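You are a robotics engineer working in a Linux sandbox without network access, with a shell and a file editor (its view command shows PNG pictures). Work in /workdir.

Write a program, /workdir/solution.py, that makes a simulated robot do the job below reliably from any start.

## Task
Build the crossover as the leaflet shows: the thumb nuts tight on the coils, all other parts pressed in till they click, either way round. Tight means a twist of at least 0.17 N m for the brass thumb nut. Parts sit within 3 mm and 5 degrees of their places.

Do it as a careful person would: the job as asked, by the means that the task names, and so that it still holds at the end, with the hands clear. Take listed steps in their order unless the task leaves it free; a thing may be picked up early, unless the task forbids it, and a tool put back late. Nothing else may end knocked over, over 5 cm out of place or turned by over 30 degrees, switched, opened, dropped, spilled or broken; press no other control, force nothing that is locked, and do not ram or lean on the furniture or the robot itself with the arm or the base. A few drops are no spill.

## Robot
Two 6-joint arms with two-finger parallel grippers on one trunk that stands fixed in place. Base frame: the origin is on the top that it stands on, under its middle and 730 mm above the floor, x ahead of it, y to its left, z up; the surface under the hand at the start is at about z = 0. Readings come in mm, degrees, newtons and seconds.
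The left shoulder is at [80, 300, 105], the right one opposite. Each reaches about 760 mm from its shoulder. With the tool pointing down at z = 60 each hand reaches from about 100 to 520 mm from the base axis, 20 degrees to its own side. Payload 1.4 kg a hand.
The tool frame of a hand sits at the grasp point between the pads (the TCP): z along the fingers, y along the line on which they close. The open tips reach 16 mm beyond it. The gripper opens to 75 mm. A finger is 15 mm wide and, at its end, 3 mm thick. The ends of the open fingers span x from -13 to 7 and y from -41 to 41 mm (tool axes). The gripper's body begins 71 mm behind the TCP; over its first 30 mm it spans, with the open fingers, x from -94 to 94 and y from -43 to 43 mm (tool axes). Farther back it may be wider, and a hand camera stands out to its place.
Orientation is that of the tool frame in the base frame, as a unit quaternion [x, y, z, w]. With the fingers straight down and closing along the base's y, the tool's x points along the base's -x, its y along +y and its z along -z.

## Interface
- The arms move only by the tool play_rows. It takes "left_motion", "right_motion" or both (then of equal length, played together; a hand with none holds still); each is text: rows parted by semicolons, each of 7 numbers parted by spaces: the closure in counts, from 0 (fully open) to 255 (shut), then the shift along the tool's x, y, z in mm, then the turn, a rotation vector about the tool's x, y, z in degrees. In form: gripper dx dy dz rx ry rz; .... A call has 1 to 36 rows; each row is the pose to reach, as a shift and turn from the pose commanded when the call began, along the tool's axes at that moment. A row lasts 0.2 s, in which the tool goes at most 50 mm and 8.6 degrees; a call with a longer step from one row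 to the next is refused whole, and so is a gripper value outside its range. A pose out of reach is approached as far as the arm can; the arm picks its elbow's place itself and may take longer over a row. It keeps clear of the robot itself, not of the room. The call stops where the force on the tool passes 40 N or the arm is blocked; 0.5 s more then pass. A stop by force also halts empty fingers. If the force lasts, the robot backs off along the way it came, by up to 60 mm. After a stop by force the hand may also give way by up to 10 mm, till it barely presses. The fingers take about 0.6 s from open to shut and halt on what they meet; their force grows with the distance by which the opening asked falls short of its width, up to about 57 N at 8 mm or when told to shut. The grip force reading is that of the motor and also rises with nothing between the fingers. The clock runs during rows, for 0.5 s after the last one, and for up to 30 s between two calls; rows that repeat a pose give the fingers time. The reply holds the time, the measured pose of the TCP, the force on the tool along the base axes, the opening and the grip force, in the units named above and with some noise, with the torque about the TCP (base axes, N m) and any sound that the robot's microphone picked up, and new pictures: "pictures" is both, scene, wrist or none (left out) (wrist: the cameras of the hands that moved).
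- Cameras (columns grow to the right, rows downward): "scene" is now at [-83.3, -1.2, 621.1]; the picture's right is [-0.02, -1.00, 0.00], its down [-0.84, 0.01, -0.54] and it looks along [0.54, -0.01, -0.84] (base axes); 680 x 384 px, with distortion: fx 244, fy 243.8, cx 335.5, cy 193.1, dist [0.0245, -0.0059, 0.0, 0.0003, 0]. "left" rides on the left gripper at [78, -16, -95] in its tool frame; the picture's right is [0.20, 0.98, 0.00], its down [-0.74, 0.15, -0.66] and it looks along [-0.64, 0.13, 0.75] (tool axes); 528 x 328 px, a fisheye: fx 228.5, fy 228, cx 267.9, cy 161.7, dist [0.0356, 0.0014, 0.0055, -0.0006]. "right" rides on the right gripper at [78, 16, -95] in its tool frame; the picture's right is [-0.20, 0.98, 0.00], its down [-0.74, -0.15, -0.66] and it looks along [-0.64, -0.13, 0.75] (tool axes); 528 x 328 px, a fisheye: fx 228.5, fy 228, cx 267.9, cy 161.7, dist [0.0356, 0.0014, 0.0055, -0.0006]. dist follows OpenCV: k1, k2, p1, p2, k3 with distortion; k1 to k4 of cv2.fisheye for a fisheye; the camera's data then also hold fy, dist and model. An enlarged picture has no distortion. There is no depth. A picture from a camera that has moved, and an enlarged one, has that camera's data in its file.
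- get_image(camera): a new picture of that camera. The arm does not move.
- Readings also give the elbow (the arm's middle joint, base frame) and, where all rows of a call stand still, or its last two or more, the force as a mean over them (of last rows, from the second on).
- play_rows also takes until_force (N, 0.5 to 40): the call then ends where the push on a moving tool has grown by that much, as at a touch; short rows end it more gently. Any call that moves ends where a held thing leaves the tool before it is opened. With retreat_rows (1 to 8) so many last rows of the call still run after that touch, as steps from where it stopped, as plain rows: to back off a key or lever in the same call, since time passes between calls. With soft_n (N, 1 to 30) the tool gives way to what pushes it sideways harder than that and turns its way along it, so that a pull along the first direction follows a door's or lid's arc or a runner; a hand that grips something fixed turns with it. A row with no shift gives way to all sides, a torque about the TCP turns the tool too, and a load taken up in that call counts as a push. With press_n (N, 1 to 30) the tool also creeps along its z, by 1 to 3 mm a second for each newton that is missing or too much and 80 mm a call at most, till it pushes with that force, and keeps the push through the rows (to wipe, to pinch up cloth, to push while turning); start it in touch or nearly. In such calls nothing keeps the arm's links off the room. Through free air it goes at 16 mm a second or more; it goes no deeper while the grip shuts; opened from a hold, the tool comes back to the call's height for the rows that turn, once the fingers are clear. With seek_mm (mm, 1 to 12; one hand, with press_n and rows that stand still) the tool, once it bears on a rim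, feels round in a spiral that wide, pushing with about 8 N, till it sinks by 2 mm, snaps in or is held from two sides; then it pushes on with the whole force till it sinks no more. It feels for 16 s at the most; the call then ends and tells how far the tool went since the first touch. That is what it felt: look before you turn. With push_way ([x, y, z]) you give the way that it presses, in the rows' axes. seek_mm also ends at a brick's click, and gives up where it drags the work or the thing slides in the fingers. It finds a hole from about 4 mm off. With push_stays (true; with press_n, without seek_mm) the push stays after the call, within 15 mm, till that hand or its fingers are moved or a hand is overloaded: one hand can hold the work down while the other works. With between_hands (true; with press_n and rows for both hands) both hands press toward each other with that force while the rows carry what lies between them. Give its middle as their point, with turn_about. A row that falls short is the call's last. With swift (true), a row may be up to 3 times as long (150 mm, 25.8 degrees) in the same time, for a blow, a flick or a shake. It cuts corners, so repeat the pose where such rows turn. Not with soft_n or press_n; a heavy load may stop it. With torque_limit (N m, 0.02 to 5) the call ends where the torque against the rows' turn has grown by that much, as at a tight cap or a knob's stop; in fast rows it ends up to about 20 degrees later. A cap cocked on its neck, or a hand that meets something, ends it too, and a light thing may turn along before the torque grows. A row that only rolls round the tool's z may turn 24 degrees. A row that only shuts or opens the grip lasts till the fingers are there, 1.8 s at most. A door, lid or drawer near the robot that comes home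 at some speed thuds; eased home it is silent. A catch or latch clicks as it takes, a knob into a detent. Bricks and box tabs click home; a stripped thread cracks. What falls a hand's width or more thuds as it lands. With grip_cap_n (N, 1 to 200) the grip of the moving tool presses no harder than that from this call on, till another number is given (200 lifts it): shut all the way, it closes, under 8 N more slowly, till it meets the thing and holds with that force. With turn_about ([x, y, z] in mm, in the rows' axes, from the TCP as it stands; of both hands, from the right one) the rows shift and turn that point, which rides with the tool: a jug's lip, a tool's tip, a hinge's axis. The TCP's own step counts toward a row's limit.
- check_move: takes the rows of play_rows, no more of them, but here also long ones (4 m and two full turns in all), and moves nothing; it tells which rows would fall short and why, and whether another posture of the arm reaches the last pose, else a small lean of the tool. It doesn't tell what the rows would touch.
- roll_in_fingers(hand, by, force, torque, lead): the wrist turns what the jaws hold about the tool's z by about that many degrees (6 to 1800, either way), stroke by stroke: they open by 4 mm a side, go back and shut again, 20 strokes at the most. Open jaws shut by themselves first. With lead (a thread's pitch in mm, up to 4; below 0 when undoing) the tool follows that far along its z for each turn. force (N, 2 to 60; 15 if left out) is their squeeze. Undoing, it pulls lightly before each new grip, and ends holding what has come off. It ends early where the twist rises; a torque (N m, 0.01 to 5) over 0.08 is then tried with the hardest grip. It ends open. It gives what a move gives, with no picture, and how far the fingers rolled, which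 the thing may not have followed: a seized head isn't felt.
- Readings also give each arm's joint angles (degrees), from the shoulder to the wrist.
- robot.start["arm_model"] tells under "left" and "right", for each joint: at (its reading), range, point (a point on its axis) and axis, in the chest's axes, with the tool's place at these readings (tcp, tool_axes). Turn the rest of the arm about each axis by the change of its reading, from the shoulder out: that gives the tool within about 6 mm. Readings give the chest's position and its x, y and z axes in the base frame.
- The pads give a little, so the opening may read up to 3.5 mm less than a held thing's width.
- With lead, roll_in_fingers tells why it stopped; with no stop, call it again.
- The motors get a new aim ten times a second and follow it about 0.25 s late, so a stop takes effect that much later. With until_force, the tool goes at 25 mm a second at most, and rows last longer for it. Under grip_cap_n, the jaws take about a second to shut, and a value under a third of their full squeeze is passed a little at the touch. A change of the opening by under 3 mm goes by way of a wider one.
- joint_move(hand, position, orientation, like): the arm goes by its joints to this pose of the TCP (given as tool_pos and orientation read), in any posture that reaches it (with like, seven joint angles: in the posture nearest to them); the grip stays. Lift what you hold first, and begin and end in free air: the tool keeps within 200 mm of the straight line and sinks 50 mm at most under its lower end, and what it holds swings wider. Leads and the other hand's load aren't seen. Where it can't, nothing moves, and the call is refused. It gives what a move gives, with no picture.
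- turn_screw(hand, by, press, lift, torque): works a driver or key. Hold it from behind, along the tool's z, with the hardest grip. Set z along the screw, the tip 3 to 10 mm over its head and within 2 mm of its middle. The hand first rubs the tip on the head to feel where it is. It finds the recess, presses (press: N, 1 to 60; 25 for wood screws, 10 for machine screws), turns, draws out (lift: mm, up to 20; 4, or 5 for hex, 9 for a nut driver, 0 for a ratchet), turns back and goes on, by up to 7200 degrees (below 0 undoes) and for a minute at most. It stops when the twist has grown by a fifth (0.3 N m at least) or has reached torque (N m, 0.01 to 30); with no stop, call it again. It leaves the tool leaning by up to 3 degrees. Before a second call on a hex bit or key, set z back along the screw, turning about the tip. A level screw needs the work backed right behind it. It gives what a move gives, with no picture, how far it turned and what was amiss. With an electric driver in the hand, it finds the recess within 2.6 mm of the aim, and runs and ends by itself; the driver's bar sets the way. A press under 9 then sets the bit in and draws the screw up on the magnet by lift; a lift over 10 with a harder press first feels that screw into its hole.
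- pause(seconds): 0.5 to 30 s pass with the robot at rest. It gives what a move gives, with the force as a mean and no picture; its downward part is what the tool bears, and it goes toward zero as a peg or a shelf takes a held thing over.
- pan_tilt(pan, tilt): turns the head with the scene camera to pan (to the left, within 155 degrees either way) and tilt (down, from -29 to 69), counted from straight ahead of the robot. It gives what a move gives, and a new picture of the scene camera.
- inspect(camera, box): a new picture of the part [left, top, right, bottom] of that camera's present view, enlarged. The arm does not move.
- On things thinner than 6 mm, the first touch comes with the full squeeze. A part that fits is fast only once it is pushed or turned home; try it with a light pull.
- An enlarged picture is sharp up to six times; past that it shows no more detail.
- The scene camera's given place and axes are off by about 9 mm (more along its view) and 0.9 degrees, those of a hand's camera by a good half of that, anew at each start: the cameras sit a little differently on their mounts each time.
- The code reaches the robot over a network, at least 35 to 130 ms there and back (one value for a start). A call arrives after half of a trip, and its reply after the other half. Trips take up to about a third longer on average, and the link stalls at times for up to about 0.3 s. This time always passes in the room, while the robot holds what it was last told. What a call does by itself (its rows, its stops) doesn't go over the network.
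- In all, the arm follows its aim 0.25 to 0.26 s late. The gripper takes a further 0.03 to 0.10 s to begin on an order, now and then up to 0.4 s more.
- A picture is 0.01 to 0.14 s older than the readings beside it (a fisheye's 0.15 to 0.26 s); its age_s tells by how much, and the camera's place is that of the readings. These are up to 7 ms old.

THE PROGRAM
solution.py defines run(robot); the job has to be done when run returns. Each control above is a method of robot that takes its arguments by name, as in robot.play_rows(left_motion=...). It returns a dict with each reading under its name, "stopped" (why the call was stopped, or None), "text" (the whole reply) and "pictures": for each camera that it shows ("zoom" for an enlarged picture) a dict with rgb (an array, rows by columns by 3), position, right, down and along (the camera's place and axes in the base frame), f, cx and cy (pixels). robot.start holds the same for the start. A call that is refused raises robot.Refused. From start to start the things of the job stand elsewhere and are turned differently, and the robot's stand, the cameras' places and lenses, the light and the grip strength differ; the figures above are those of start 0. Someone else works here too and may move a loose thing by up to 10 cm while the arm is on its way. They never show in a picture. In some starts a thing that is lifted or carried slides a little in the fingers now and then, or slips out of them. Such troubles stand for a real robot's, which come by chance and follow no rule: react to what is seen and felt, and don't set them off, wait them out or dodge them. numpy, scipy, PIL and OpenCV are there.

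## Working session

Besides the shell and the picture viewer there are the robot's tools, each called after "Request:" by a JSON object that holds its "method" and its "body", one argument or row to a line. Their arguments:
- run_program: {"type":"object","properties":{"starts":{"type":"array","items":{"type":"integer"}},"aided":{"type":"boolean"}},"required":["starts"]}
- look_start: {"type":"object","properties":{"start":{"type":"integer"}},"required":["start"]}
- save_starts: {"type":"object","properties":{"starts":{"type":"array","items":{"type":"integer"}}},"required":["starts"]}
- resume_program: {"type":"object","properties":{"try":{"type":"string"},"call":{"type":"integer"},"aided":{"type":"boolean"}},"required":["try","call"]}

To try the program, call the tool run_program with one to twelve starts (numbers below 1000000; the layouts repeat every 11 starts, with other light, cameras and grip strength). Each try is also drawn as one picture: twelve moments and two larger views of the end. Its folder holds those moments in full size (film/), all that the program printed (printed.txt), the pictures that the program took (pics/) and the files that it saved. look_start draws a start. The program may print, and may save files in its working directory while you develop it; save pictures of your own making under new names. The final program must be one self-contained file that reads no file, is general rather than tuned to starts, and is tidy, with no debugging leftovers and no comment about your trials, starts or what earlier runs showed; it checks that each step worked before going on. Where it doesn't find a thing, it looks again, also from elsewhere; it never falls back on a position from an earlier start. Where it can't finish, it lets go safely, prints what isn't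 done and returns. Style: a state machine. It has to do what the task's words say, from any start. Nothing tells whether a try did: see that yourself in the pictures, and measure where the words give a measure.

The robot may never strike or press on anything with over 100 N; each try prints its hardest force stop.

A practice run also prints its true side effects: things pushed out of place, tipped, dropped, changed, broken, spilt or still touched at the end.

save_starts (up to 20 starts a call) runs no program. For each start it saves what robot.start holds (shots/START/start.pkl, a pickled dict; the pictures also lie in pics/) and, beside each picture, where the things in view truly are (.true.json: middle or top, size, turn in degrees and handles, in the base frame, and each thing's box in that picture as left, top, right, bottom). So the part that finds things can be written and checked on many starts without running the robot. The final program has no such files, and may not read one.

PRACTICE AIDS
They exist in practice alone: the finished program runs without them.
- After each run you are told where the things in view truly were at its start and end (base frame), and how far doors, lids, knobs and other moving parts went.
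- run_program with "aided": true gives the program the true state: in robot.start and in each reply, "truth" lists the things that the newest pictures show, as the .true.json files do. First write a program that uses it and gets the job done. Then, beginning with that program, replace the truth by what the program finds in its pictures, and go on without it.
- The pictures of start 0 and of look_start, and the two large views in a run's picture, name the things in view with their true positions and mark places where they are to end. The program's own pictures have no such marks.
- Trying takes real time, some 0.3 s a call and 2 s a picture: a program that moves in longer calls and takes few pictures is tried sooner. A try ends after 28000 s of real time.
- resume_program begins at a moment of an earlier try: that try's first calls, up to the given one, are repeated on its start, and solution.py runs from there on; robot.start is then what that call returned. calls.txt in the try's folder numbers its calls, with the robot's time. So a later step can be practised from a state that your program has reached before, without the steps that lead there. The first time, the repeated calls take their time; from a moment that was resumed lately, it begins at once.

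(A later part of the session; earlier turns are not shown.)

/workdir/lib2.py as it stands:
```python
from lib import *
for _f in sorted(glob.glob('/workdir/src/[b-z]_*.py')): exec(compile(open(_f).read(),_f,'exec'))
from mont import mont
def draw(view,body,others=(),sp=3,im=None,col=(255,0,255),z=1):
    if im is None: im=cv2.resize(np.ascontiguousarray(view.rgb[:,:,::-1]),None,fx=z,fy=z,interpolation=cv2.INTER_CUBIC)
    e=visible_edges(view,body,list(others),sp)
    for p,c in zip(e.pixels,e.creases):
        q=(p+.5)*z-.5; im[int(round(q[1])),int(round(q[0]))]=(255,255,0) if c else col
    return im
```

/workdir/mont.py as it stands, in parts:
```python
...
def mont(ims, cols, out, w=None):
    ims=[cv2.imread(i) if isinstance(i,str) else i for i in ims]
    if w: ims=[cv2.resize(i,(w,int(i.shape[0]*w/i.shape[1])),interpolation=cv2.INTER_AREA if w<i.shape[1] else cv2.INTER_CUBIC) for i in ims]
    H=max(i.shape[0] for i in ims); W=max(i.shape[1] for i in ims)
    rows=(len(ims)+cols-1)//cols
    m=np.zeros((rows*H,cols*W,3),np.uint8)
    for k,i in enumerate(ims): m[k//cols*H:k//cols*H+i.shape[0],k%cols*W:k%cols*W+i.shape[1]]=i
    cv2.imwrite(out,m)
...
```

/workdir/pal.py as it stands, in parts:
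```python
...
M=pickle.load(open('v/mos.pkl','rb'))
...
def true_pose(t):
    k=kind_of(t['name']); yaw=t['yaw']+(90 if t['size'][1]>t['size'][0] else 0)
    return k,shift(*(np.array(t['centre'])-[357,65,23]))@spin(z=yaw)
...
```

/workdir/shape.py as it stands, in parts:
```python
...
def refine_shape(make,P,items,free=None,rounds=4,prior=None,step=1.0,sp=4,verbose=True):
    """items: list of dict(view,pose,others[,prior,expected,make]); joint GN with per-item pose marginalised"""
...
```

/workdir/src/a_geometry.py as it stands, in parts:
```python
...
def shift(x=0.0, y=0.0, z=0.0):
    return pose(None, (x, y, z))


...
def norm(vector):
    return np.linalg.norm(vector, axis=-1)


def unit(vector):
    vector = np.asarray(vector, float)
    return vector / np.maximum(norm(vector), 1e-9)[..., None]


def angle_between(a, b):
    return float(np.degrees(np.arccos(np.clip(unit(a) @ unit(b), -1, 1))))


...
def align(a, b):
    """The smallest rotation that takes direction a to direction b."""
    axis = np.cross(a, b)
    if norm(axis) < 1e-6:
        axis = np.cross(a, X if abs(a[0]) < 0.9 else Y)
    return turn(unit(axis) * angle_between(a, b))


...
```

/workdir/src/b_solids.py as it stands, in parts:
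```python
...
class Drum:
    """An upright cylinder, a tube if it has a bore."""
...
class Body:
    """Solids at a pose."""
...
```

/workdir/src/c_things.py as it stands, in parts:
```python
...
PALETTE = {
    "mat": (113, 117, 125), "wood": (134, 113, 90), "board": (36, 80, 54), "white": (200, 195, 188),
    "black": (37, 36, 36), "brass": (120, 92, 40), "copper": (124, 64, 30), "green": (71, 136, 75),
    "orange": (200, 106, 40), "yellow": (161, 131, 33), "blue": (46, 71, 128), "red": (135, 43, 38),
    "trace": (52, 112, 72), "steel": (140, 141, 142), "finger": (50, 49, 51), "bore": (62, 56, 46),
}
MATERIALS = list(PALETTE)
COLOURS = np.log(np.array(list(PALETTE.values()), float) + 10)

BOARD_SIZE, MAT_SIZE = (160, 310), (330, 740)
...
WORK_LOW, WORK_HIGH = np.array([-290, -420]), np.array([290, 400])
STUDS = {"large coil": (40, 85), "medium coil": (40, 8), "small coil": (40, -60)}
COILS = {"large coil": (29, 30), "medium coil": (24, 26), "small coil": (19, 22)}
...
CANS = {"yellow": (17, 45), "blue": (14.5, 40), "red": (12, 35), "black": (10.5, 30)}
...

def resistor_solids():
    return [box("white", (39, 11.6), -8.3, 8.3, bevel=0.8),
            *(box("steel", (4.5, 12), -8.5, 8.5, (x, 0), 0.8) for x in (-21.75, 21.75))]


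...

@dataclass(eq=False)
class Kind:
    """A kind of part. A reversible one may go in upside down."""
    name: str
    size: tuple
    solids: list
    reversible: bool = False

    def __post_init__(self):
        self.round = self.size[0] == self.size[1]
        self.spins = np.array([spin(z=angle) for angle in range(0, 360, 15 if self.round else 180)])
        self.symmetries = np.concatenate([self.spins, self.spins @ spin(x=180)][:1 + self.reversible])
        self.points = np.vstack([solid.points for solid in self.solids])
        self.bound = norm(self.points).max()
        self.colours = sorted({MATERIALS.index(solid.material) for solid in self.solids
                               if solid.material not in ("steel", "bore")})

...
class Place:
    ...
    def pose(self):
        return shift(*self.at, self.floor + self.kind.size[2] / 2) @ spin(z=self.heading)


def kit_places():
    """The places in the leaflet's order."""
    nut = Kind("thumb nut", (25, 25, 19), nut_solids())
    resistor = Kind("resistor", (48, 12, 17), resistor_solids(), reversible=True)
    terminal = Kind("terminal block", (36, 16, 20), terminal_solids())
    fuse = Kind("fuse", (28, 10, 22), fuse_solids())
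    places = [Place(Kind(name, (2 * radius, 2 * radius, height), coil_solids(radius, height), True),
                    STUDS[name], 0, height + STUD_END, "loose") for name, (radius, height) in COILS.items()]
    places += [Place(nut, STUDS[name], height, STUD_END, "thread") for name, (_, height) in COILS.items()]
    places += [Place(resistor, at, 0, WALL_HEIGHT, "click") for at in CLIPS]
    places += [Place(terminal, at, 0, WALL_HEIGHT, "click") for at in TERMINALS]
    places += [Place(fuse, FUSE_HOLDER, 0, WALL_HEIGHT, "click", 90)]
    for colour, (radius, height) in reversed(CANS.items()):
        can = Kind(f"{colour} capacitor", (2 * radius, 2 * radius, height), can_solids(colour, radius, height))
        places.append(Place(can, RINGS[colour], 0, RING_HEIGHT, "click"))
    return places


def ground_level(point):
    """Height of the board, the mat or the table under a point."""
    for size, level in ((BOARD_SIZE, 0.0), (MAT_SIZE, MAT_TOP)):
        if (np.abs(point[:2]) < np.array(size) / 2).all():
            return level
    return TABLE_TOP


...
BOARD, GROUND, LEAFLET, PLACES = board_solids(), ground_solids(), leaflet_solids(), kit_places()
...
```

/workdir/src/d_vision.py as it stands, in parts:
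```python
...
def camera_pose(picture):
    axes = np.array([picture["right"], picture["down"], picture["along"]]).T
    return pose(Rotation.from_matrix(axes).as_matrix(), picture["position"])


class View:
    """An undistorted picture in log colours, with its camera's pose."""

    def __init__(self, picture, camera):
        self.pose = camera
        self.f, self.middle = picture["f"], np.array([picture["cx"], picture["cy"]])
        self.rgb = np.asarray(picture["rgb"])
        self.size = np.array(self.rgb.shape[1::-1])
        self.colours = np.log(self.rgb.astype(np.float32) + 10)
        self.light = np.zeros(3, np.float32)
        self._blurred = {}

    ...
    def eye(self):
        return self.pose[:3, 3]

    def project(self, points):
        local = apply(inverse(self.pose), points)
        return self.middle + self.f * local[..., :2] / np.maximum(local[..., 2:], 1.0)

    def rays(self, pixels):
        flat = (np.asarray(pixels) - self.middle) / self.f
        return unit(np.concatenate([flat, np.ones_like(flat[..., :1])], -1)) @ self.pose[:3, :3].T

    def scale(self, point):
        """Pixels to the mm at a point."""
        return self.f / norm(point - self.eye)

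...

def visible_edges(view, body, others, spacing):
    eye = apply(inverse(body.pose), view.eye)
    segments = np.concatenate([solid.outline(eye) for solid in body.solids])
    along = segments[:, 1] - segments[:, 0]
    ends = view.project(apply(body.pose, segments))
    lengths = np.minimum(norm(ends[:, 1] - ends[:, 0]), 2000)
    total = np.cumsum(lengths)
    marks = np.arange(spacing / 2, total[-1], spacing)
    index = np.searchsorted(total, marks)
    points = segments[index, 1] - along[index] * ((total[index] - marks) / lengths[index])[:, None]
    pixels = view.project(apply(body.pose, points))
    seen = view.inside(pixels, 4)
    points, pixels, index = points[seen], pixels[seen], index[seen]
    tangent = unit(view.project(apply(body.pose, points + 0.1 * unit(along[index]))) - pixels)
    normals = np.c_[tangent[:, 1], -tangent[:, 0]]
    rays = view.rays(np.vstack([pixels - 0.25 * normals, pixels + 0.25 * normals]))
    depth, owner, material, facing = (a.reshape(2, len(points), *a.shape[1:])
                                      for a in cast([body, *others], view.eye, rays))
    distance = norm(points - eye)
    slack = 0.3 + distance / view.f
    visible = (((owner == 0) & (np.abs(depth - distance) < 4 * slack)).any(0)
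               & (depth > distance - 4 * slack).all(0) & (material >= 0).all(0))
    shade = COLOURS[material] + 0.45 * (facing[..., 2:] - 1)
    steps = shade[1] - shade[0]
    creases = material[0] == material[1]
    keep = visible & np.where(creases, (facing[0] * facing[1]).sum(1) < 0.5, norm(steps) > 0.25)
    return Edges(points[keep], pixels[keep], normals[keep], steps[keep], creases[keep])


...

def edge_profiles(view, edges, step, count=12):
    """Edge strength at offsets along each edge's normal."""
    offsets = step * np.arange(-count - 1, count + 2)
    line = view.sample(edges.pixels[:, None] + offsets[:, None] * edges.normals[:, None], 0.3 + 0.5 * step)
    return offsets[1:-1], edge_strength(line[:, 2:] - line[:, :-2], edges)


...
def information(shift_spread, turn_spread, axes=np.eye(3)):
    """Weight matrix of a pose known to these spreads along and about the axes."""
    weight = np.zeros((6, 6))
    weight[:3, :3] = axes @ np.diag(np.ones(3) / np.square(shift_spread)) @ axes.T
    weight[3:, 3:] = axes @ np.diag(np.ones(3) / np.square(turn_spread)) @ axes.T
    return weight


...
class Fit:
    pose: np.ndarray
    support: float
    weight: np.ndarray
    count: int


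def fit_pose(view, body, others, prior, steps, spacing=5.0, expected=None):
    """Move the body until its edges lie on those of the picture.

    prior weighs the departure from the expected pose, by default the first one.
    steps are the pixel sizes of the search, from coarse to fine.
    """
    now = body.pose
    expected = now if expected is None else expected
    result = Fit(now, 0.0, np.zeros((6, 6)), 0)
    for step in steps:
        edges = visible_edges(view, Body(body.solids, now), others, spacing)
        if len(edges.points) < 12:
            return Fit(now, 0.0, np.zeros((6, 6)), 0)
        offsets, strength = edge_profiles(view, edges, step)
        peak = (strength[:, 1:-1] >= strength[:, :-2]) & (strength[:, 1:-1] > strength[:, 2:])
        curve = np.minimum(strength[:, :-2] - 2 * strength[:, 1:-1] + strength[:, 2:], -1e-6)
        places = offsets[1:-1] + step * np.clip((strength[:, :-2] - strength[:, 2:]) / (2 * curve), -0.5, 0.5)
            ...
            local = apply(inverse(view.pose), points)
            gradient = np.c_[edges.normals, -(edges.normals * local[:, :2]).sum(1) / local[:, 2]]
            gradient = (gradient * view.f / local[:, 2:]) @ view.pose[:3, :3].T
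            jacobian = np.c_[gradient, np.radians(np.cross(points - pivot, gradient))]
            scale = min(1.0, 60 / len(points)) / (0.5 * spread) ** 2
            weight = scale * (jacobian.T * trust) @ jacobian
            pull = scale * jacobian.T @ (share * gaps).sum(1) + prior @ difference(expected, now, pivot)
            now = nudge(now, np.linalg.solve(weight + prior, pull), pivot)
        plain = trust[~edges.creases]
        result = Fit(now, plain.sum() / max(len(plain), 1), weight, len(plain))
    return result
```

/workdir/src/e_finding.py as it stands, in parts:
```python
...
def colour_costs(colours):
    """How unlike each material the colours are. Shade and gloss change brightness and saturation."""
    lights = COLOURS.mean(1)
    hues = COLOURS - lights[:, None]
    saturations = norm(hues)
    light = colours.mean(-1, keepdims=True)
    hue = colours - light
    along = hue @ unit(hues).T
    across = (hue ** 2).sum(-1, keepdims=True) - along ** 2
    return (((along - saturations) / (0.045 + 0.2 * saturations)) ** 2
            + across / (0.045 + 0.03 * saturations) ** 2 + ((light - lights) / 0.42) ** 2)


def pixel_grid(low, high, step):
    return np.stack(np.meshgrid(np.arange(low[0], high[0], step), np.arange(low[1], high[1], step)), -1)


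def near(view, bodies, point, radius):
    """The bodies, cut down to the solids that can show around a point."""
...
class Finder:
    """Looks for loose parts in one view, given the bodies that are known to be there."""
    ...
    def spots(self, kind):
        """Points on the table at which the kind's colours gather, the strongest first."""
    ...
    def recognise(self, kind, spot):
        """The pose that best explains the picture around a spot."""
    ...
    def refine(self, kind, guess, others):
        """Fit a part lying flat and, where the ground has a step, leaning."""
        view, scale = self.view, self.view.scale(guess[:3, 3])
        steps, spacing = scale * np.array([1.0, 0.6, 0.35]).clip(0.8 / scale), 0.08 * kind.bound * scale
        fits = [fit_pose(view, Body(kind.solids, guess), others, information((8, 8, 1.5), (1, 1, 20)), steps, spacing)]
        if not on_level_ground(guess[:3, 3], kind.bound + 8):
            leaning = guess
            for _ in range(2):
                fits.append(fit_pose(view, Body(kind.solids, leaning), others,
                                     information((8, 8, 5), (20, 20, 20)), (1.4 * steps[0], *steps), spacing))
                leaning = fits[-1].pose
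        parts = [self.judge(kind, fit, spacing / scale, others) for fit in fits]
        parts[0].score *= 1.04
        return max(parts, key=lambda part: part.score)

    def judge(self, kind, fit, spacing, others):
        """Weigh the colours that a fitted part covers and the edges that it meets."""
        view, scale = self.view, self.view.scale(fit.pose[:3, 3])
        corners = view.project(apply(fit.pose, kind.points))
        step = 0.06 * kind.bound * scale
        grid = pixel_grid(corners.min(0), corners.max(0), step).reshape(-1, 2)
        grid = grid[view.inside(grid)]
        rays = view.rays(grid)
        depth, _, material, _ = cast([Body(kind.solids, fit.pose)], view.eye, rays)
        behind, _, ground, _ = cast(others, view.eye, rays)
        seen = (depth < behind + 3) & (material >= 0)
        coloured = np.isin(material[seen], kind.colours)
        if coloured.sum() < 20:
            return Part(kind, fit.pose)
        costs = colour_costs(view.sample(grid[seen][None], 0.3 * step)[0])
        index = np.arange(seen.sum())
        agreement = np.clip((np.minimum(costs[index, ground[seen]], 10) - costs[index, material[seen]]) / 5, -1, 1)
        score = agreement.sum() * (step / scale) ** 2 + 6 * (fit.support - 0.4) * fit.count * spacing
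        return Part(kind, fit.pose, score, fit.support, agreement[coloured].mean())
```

```bash
cd /workdir && cat > tclose.py <<'E'
from pal import *
from PIL import Image
C=[]
names={'006_start0':['large coil','medium coil','small coil',None,'resistor','terminal block','fuse','yellow capacitor'],'007_start0':['yellow capacitor','blue capacitor','red capacitor','black capacitor'],'007_start6':['resistor','terminal block'],'007_start7':['thumb nut','fuse'],'006_start10':['terminal block',None]}
for run,ns in names.items():
    for f,n in zip(sorted(glob.glob(f'runs/{run}/pics/*zoom.json')),ns):
        if n is None: continue
        j=json.load(open(f)); j['rgb']=np.array(Image.open(f.replace('.json','.png')).convert('RGB')); C.append((n,j))
        if run=='006_start0' and n=='terminal block': C.append(('thumb nut',j))
items=[]; ims=[]
for n,j in C:
    k=next(k for k in KINDS if k.name==n); v=View(j,shift(-357,-65,-23)@camera_pose(j)); c=v.rays(v.size/2); c=v.eye+c*(-10-v.eye[2])/c[2]
    lvl='mat' if not (run_wood:=np.median(j['rgb'][100:400,100:400,0].astype(float)-j['rgb'][100:400,100:400,2])>15) else 'wood'
    oth=[Body([box(lvl,(4000,4000),-60,-50)],np.eye(4))]
    F=Finder(v,oth,c); sp=F.spots(k)
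    ps=[F.recognise(k,s) for s in sp[:3]]; p=max([p for p in ps if p],key=lambda p:p.score)
    P=p.pose
    for it in range(3): f=fit_pose(v,Body(k.solids,P),oth,information(15,10),(4,2,1.3),4); P=f.pose
    print(n,round(p.support,2),round(p.colour,2),round(f.support,2),P[:3,3]+[357,65,23],round(angle_between(P[:3,2],Z)))
    items.append(dict(name=n,pic=j,cam=v.pose,pose=P,lvl=lvl))
    q=v.project(P[:3,3]).astype(int); r=int(k.bound*v.scale(P[:3,3])*1.15); im=np.pad(draw(v,Body(k.solids,P),oth,1.5,z=2),((2*r,2*r),(2*r,2*r),(0,0))); ims.append(im[2*q[1]:2*q[1]+4*r,2*q[0]:2*q[0]+4*r])
pickle.dump(items,open('v/close.pkl','wb'))
mont([ims[i] for i in (2,3,4,5,6,10,12,14,15,16)],5,'v/m.png',400)
E
python tclose.py
```

```text
large coil 0.13 -0.59 0.08 [401.85 316.78  35.41] 93
medium coil 0.16 0.02 0.74 [208.76 220.17  16.04] 3
small coil 0.14 0.44 0.12 [185.33 283.23 -45.78] 98
resistor 0.79 0.73 0.82 [ 331.56 -220.99   15.13] 71
terminal block 0.96 0.98 0.92 [227.26  74.88  14.44] 2
thumb nut 0.89 0.97 0.88 [174.64  35.09   2.69] 2
fuse 0.7 1.0 0.68 [ 195.3  -228.04   12.13] 2
yellow capacitor 0.98 0.99 0.96 [478.81 -95.97  29.25] 3
yellow capacitor 0.95 0.96 0.93 [475.99 -89.16  29.46] 3
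blue capacitor 0.96 0.63 0.94 [ 560.61 -258.53   17.47] 3
red capacitor 0.95 0.93 0.93 [ 494.58 -221.23   26.09] 4
black capacitor 0.93 0.6 0.91 [ 317.94 -117.93   22.7 ] 4Traceback (most recent call last):
  File "/workdir/tclose.py", line 16, in <module>
    ps=[F.recognise(k,s) for s in sp[:3]]; p=max([p for p in ps if p],key=lambda p:p.score)
                                             ~~~^^^^^^^^^^^^^^^^^^^^^^^^^^^^^^^^^^^^^^^^^^^
ValueError: max() iterable argument is empty
```

View /workdir/v/m.png

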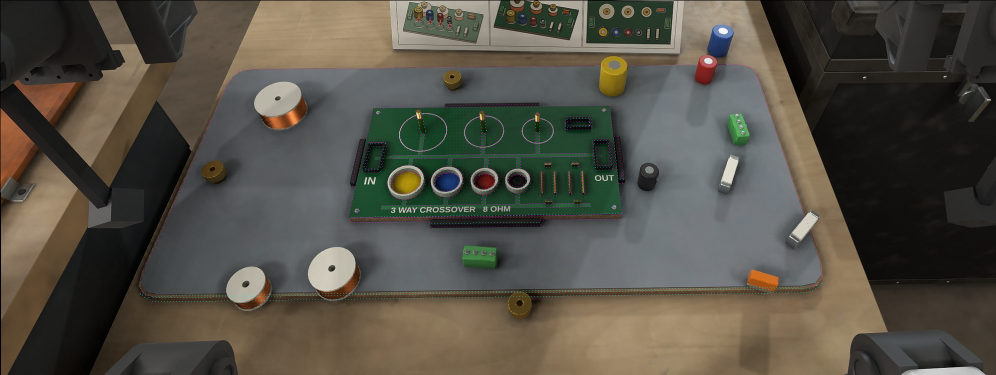

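```bash
cd /workdir && python - <<'E'
s=open('tclose.py').read()
a=s.index("    lvl='mat' if"); b=s.index("    P=p.pose")
s=s[:a]+'''    ps=[]
    for lvl in ('mat','wood'):
        oth=[Body([box(lvl,(4000,4000),-60,-50)],np.eye(4))]
        F=Finder(v,oth,c); sp=list(F.spots(k)[:2])+[c]
        if 'coil' in n: sp+=[v.eye+(r:=v.rays(np.array([260.,270])))*(-5-v.eye[2])/r[2]]
        ps+=[(F.recognise(k,s),lvl,oth) for s in sp]
    p,lvl,oth=max([p for p in ps if p[0]],key=lambda p:p[0].score)
'''+s[b:]
open('tclose.py','w').write(s)
E
python tclose.py
```

```text
large coil 0.98 0.7 0.96 [438.29 336.36  17.11] 3
medium coil 0.97 0.23 0.96 [208.6  220.18  16.34] 3
small coil 0.94 0.06 0.94 [193.53 300.84  15.07] 3
resistor 0.79 0.73 0.83 [ 331.54 -221.     15.18] 71
terminal block 0.96 0.98 0.93 [227.26  74.88  14.42] 2
thumb nut 0.89 0.97 0.88 [174.52  34.99   2.5 ] 2
fuse 0.92 1.0 0.86 [ 195.25 -228.51   12.02] 9
yellow capacitor 0.97 0.97 0.95 [478.82 -95.94  29.29] 3
yellow capacitor 0.95 0.94 0.91 [476.56 -87.43  27.89] 3
blue capacitor 0.97 0.98 0.96 [ 561.67 -257.67   16.29] 3
red capacitor 0.95 0.93 0.93 [ 494.58 -221.23   26.09] 4
black capacitor 0.93 0.6 0.91 [ 317.94 -117.93   22.7 ] 4
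resistor 0.59 0.36 0.52 [ 550.01 -165.72    3.35] 16
terminal block 0.92 0.95 0.9 [ 297.23 -340.92    4.16] 93
thumb nut 0.84 0.92 0.83 [575.53 318.79  11.31] 177
fuse 0.88 1.0 0.83 [ 166.42 -198.07    7.99] 98
terminal block 0.93 0.92 0.88 [ 207.26 -343.52    9.76] 86
```

View /workdir/v/m.png

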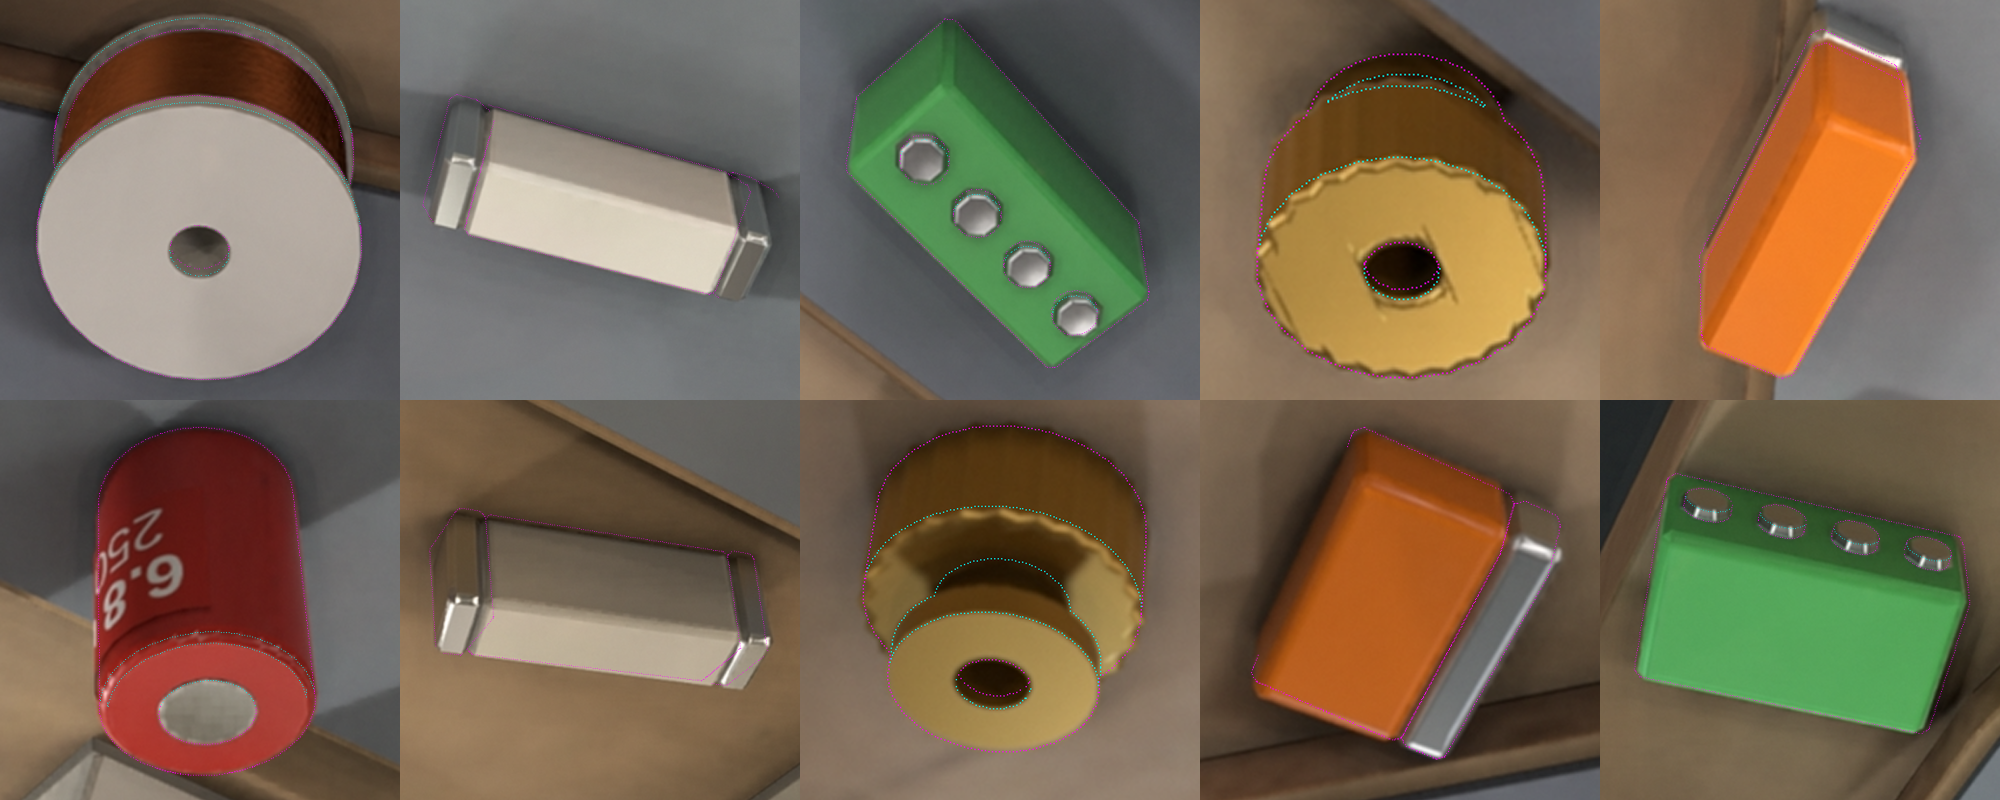

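```bash
cd /workdir && python - <<'E'
s=open('src/d_vision.py').read()
a=s.index('@dataclass\nclass Edges'); b=s.index('def visible_edges')
s=s[:a]+'''@dataclass
class Edges:
    """Points on a body's visible edges, with the steps of hue and brightness expected across each."""
    points: np.ndarray
    pixels: np.ndarray
    normals: np.ndarray
    hues: np.ndarray
    lights: np.ndarray

    @property
    def sure(self):
        """Which of them must show in any light."""
        return np.hypot(norm(self.hues), np.clip(0, *self.lights.T)) > 0.2


'''+s[b:]
a=s.index('    shade = COLOURS[material]'); b=s.index('def edge_profiles')
s=s[:a]+'''    keep = visible & ((material[0] != material[1]) | ((facing[0] * facing[1]).sum(1) < 0.8))
    shade = COLOURS[material[:, keep]]
    shade[..., 0] += 0.45 * (facing[:, keep, 2] - 1)
    steps = shade[1] - shade[0]
    doubt = np.where(np.isin(material[:, keep], METALS).any(0), 0.6, 0.3)
    return Edges(points[keep], pixels[keep], normals[keep], steps[:, 1:],
                 steps[:, :1] + doubt[:, None] * (-1, 1))


def edge_strength(change, edges):
    """How well changes of colour match the expected steps."""
    light, hue = change[..., 0], change[..., 1:]
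    expected = np.clip(1.4 * light, edges.lights[:, :1], edges.lights[:, 1:])
    size = np.sqrt((edges.hues ** 2).sum(1)[:, None] + expected ** 2) + 1e-6
    match = np.maximum((hue @ edges.hues[:, :, None])[..., 0] + light * expected, 0) / size
    return match ** 2 / (np.sqrt(np.einsum("...i,...i", change, change)) + 1e-6) / np.maximum(size, 0.6)


'''+s[b:]
s=s.replace("self.colours = np.log(self.rgb.astype(np.float32) + 10)","self.colours = colour_of(self.rgb)")
s=s.replace('''        plain = trust[~edges.creases]
        result = Fit(now, plain.sum() / max(len(plain), 1), weight, len(plain))''','''        sure = edges.sure
        result = Fit(now, trust[sure].sum() / max(sure.sum(), 10), weight,
                     (trust - 0.5) @ np.where(sure, 1, 0.6) * spacing)''').replace("    count: int\n","    evidence: float\n").replace("np.zeros((6, 6)), 0)","np.zeros((6, 6)), 0.0)")
s=s.replace('"""An undistorted picture in log colours, with its camera\'s pose."""','"""An undistorted picture with its camera\'s pose."""')
open('src/d_vision.py','w').write(s)
s=open('src/c_things.py').read()
s=s.replace('''COLOURS = np.log(np.array(list(PALETTE.values()), float) + 10)
''','''METALS = [MATERIALS.index(name) for name in ("brass", "copper", "steel")]


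def colour_of(rgb):
    """Log brightness and two coordinates of hue, which count for more since shade leaves them alone."""
    basis = np.array([[1 / 3, 1 / 3, 1 / 3], [3 ** 0.5, 0, -3 ** 0.5], [-1, 2, -1]], np.float32)
    return np.log(np.asarray(rgb, np.float32) + 10) @ basis.T


COLOURS = colour_of(list(PALETTE.values()))
''')
open('src/c_things.py','w').write(s)
s=open('src/e_finding.py').read()
a=s.index('    lights = COLOURS.mean(1)'); b=s.index('def pixel_grid')
s=s[:a]+'''    saturations = norm(COLOURS[:, 1:])
    along = colours[:, 1:] @ unit(COLOURS[:, 1:]).T
    across = (colours[:, 1:] ** 2).sum(1, keepdims=True) - along ** 2
    return (((along - saturations) / (0.11 + 0.2 * saturations)) ** 2
            + across / (0.11 + 0.03 * saturations) ** 2 + ((colours[:, :1] - COLOURS[:, 0]) / 0.42) ** 2)


'''+s[b:]
s=s.replace("6 * (fit.support - 0.4) * fit.count * spacing","6 * fit.evidence / scale").replace("def judge(self, kind, fit, spacing, others)","def judge(self, kind, fit, others)").replace("fit, spacing / scale, others)","fit, others)")
open('src/e_finding.py','w').write(s)
s=open('lib2.py').read().replace("zip(e.pixels,e.creases)","zip(e.pixels,~e.sure)"); open('lib2.py','w').write(s)
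E
cat > tshape.py <<'E'
from shape import *
from pal import M,true_pose
def nut(p): return [Drum("brass", p['r'], p['low'], p['top'], bore=p['bore']), Drum("brass", p['neck'], p['ft'], p['low']),Drum("brass", p['foot'], -9.5, p['ft'], bore=p['bore']), Drum("bore", p['bore'], -9.2, p['top']-.3)]
def blk(p): return [box("green", (p['L'], p['W']), -10, p['top'], bevel=p['b']),*(Drum("steel", p['sr'], p['top'], p['st'], (x*p['sp'], 0)) for x in (-3,-1,1,3))]
def fus(p): return [box("orange", (p['L'], p['W']), p['s']-p['b'], p['top'], bevel=p['b']), box("steel", (p['L2'], p['W2']), -11, p['s'], bevel=p['b2'])]
def res(p): return [box("white", (p['L']-2*p['c']+2, p['W']), -p['H']/2, p['H']/2, bevel=p['b']),*(box("steel", (p['c'], p['W2']), -p['H2']/2, p['H2']/2, (x*(p['L']-p['c'])/2, 0), p['b2']) for x in (-1,1))]
def can(p,c):
    r,h=CANS[c]; r=r+p['dr']; t=h/2+p['dh']
    return [Drum(c, r, p['b']-h/2, t-p['b']), Drum(c, r-p['b'], -h/2, t), Drum("steel", p['disc']*r/10, t, t+.1)]
def coil(p,c):
    r,h=COILS[c]; r=r+p['dr']; t=h/2
    return [Drum("white", r, t+p['dh']-p['f'], t+p['dh'], bore=p['bore']), Drum("white", r, -t, p['f']-t, bore=p['bore']),Drum("copper", r-p['in'], p['f']-t, t+p['dh']-p['f'], bore=p['bore']), Drum("bore", p['bore'], .3-t, t+p['dh']-.3)]
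S={'nut':(nut,dict(r=12.2,low=-.5,top=9.3,bore=3.2,neck=6,ft=-6.5,foot=9)),'block':(blk,dict(L=36,W=16,top=9.5,b=.8,sr=2.7,st=10.8,sp=4.3)),'fuse':(fus,dict(L=27.5,W=9.5,s=-6,top=11,b=.8,L2=28,W2=10,b2=.8)),'resistor':(res,dict(L=48,c=4.5,W=11.6,H=16.6,b=.8,W2=12,H2=17,b2=.8)),'capacitor':(can,dict(dr=0,dh=0,b=.9,disc=4.5)),'coil':(coil,{'dr':0,'dh':0,'f':1.5,'in':1.3,'bore':3.5})}
if __name__=='__main__':
 close=pickle.load(open('v/close.pkl','rb')); V={K:View(d['pic'],d['pose']) for K,d in M.items()}; ims=[]
 for key in sys.argv[1:]:
    mk,P=S[key]; items=[]
    arg=lambda n: n.split()[0] if key=='capacitor' else n if key=='coil' else None
    for K,d in M.items():
        for t in d['truth']:
            if key in t['name'] and t['tilt']<2 and len(items)<16:
                k,T=true_pose(t); T[2,3]=ground_level(T[:3,3])+k.size[2]/2
                items.append(dict(view=V[K],pose=T,expected=T,others=near(V[K],[Body(GROUND,np.eye(4))],T[:3,3],40),prior=information((3,3,.1),(.1,.1,2)),arg=arg(k.name)))
    for c in close:
        if key in c['name']:
            T=c['pose']; up=np.argmax(np.abs(T[2,:3])) if key!='resistor' else 2
            T=pose(align(T[:3,up]*np.sign(T[2,up]),Z)@T[:3,:3],T[:3,3])
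            it=dict(view=View(c['pic'],c['cam']),pose=T,expected=T,others=[Body([box(c['lvl'],(4000,4000),-60,-50)],np.eye(4))],prior=information(10,(4,4,10)),arg=arg(c['name']))
            for _ in range(3): it['pose']=fit_pose(it['view'],Body(mk(P,it['arg']) if it['arg'] else mk(P),it['pose']),it['others'],it['prior'],(5,3,2),4,T).pose
            items.append(it)
    P=refine_shape(mk,P,items,rounds=7,step=1.0,sp=2.5,verbose=False)
    for it in items:
        if it['view'].size[0]==528:
            v=it['view']; T=it['pose']; q=v.project(T[:3,3]).astype(int); So=mk(P,it['arg']) if it['arg'] else mk(P); r=int(max(norm(s.points).max() for s in So)*v.scale(T[:3,3])*1.1); im=np.pad(draw(v,Body(So,T),it['others'],1.5,z=2),((2*r,2*r),(2*r,2*r),(0,0))); ims.append(im[2*q[1]:2*q[1]+4*r,2*q[0]:2*q[0]+4*r]); print('  ',round(it['support'],2),round(angle_between(T[:3,2],Z)))
 mont(ims[:10],5,'v/m.png',400)
E
time python tshape.py nut block fuse resistor capacitor coil
```

```text
{'r': 12.18, 'low': -1.81, 'top': 8.68, 'bore': 4.38, 'neck': 6.46, 'ft': -6.33, 'foot': 8.99}
   0.81 3
   0.78 178
{'L': 35.71, 'W': 15.8, 'top': 9.3, 'b': -0.0, 'sr': 2.55, 'st': 10.58, 'sp': 4.53}
   0.92 3
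   0.93 94
   0.9 89
{'L': 27.39, 'W': 9.2, 's': -4.69, 'top': 9.63, 'b': -0.0, 'L2': 26.45, 'W2': 7.76, 'b2': 1.77}
   0.92 5
   0.84 91
{'L': 47.2, 'c': 4.97, 'W': 11.99, 'H': 15.46, 'b': 0.05, 'W2': 11.17, 'H2': 16.57, 'b2': 0.1}
   0.96 2
   0.39 1
{'dr': 0.32, 'dh': -1.3, 'b': 0.18, 'disc': 4.71}
   0.93 3
   0.9 2
   0.96 2
   0.91 3
   0.92 3
{'dr': 0.3, 'dh': -2.04, 'f': 0.66, 'in': 1.45, 'bore': 3.55}
   0.96 2
   0.92 2
   0.86 2
real	0m39.141s
user	0m39.134s
sys	0m1.065s
```

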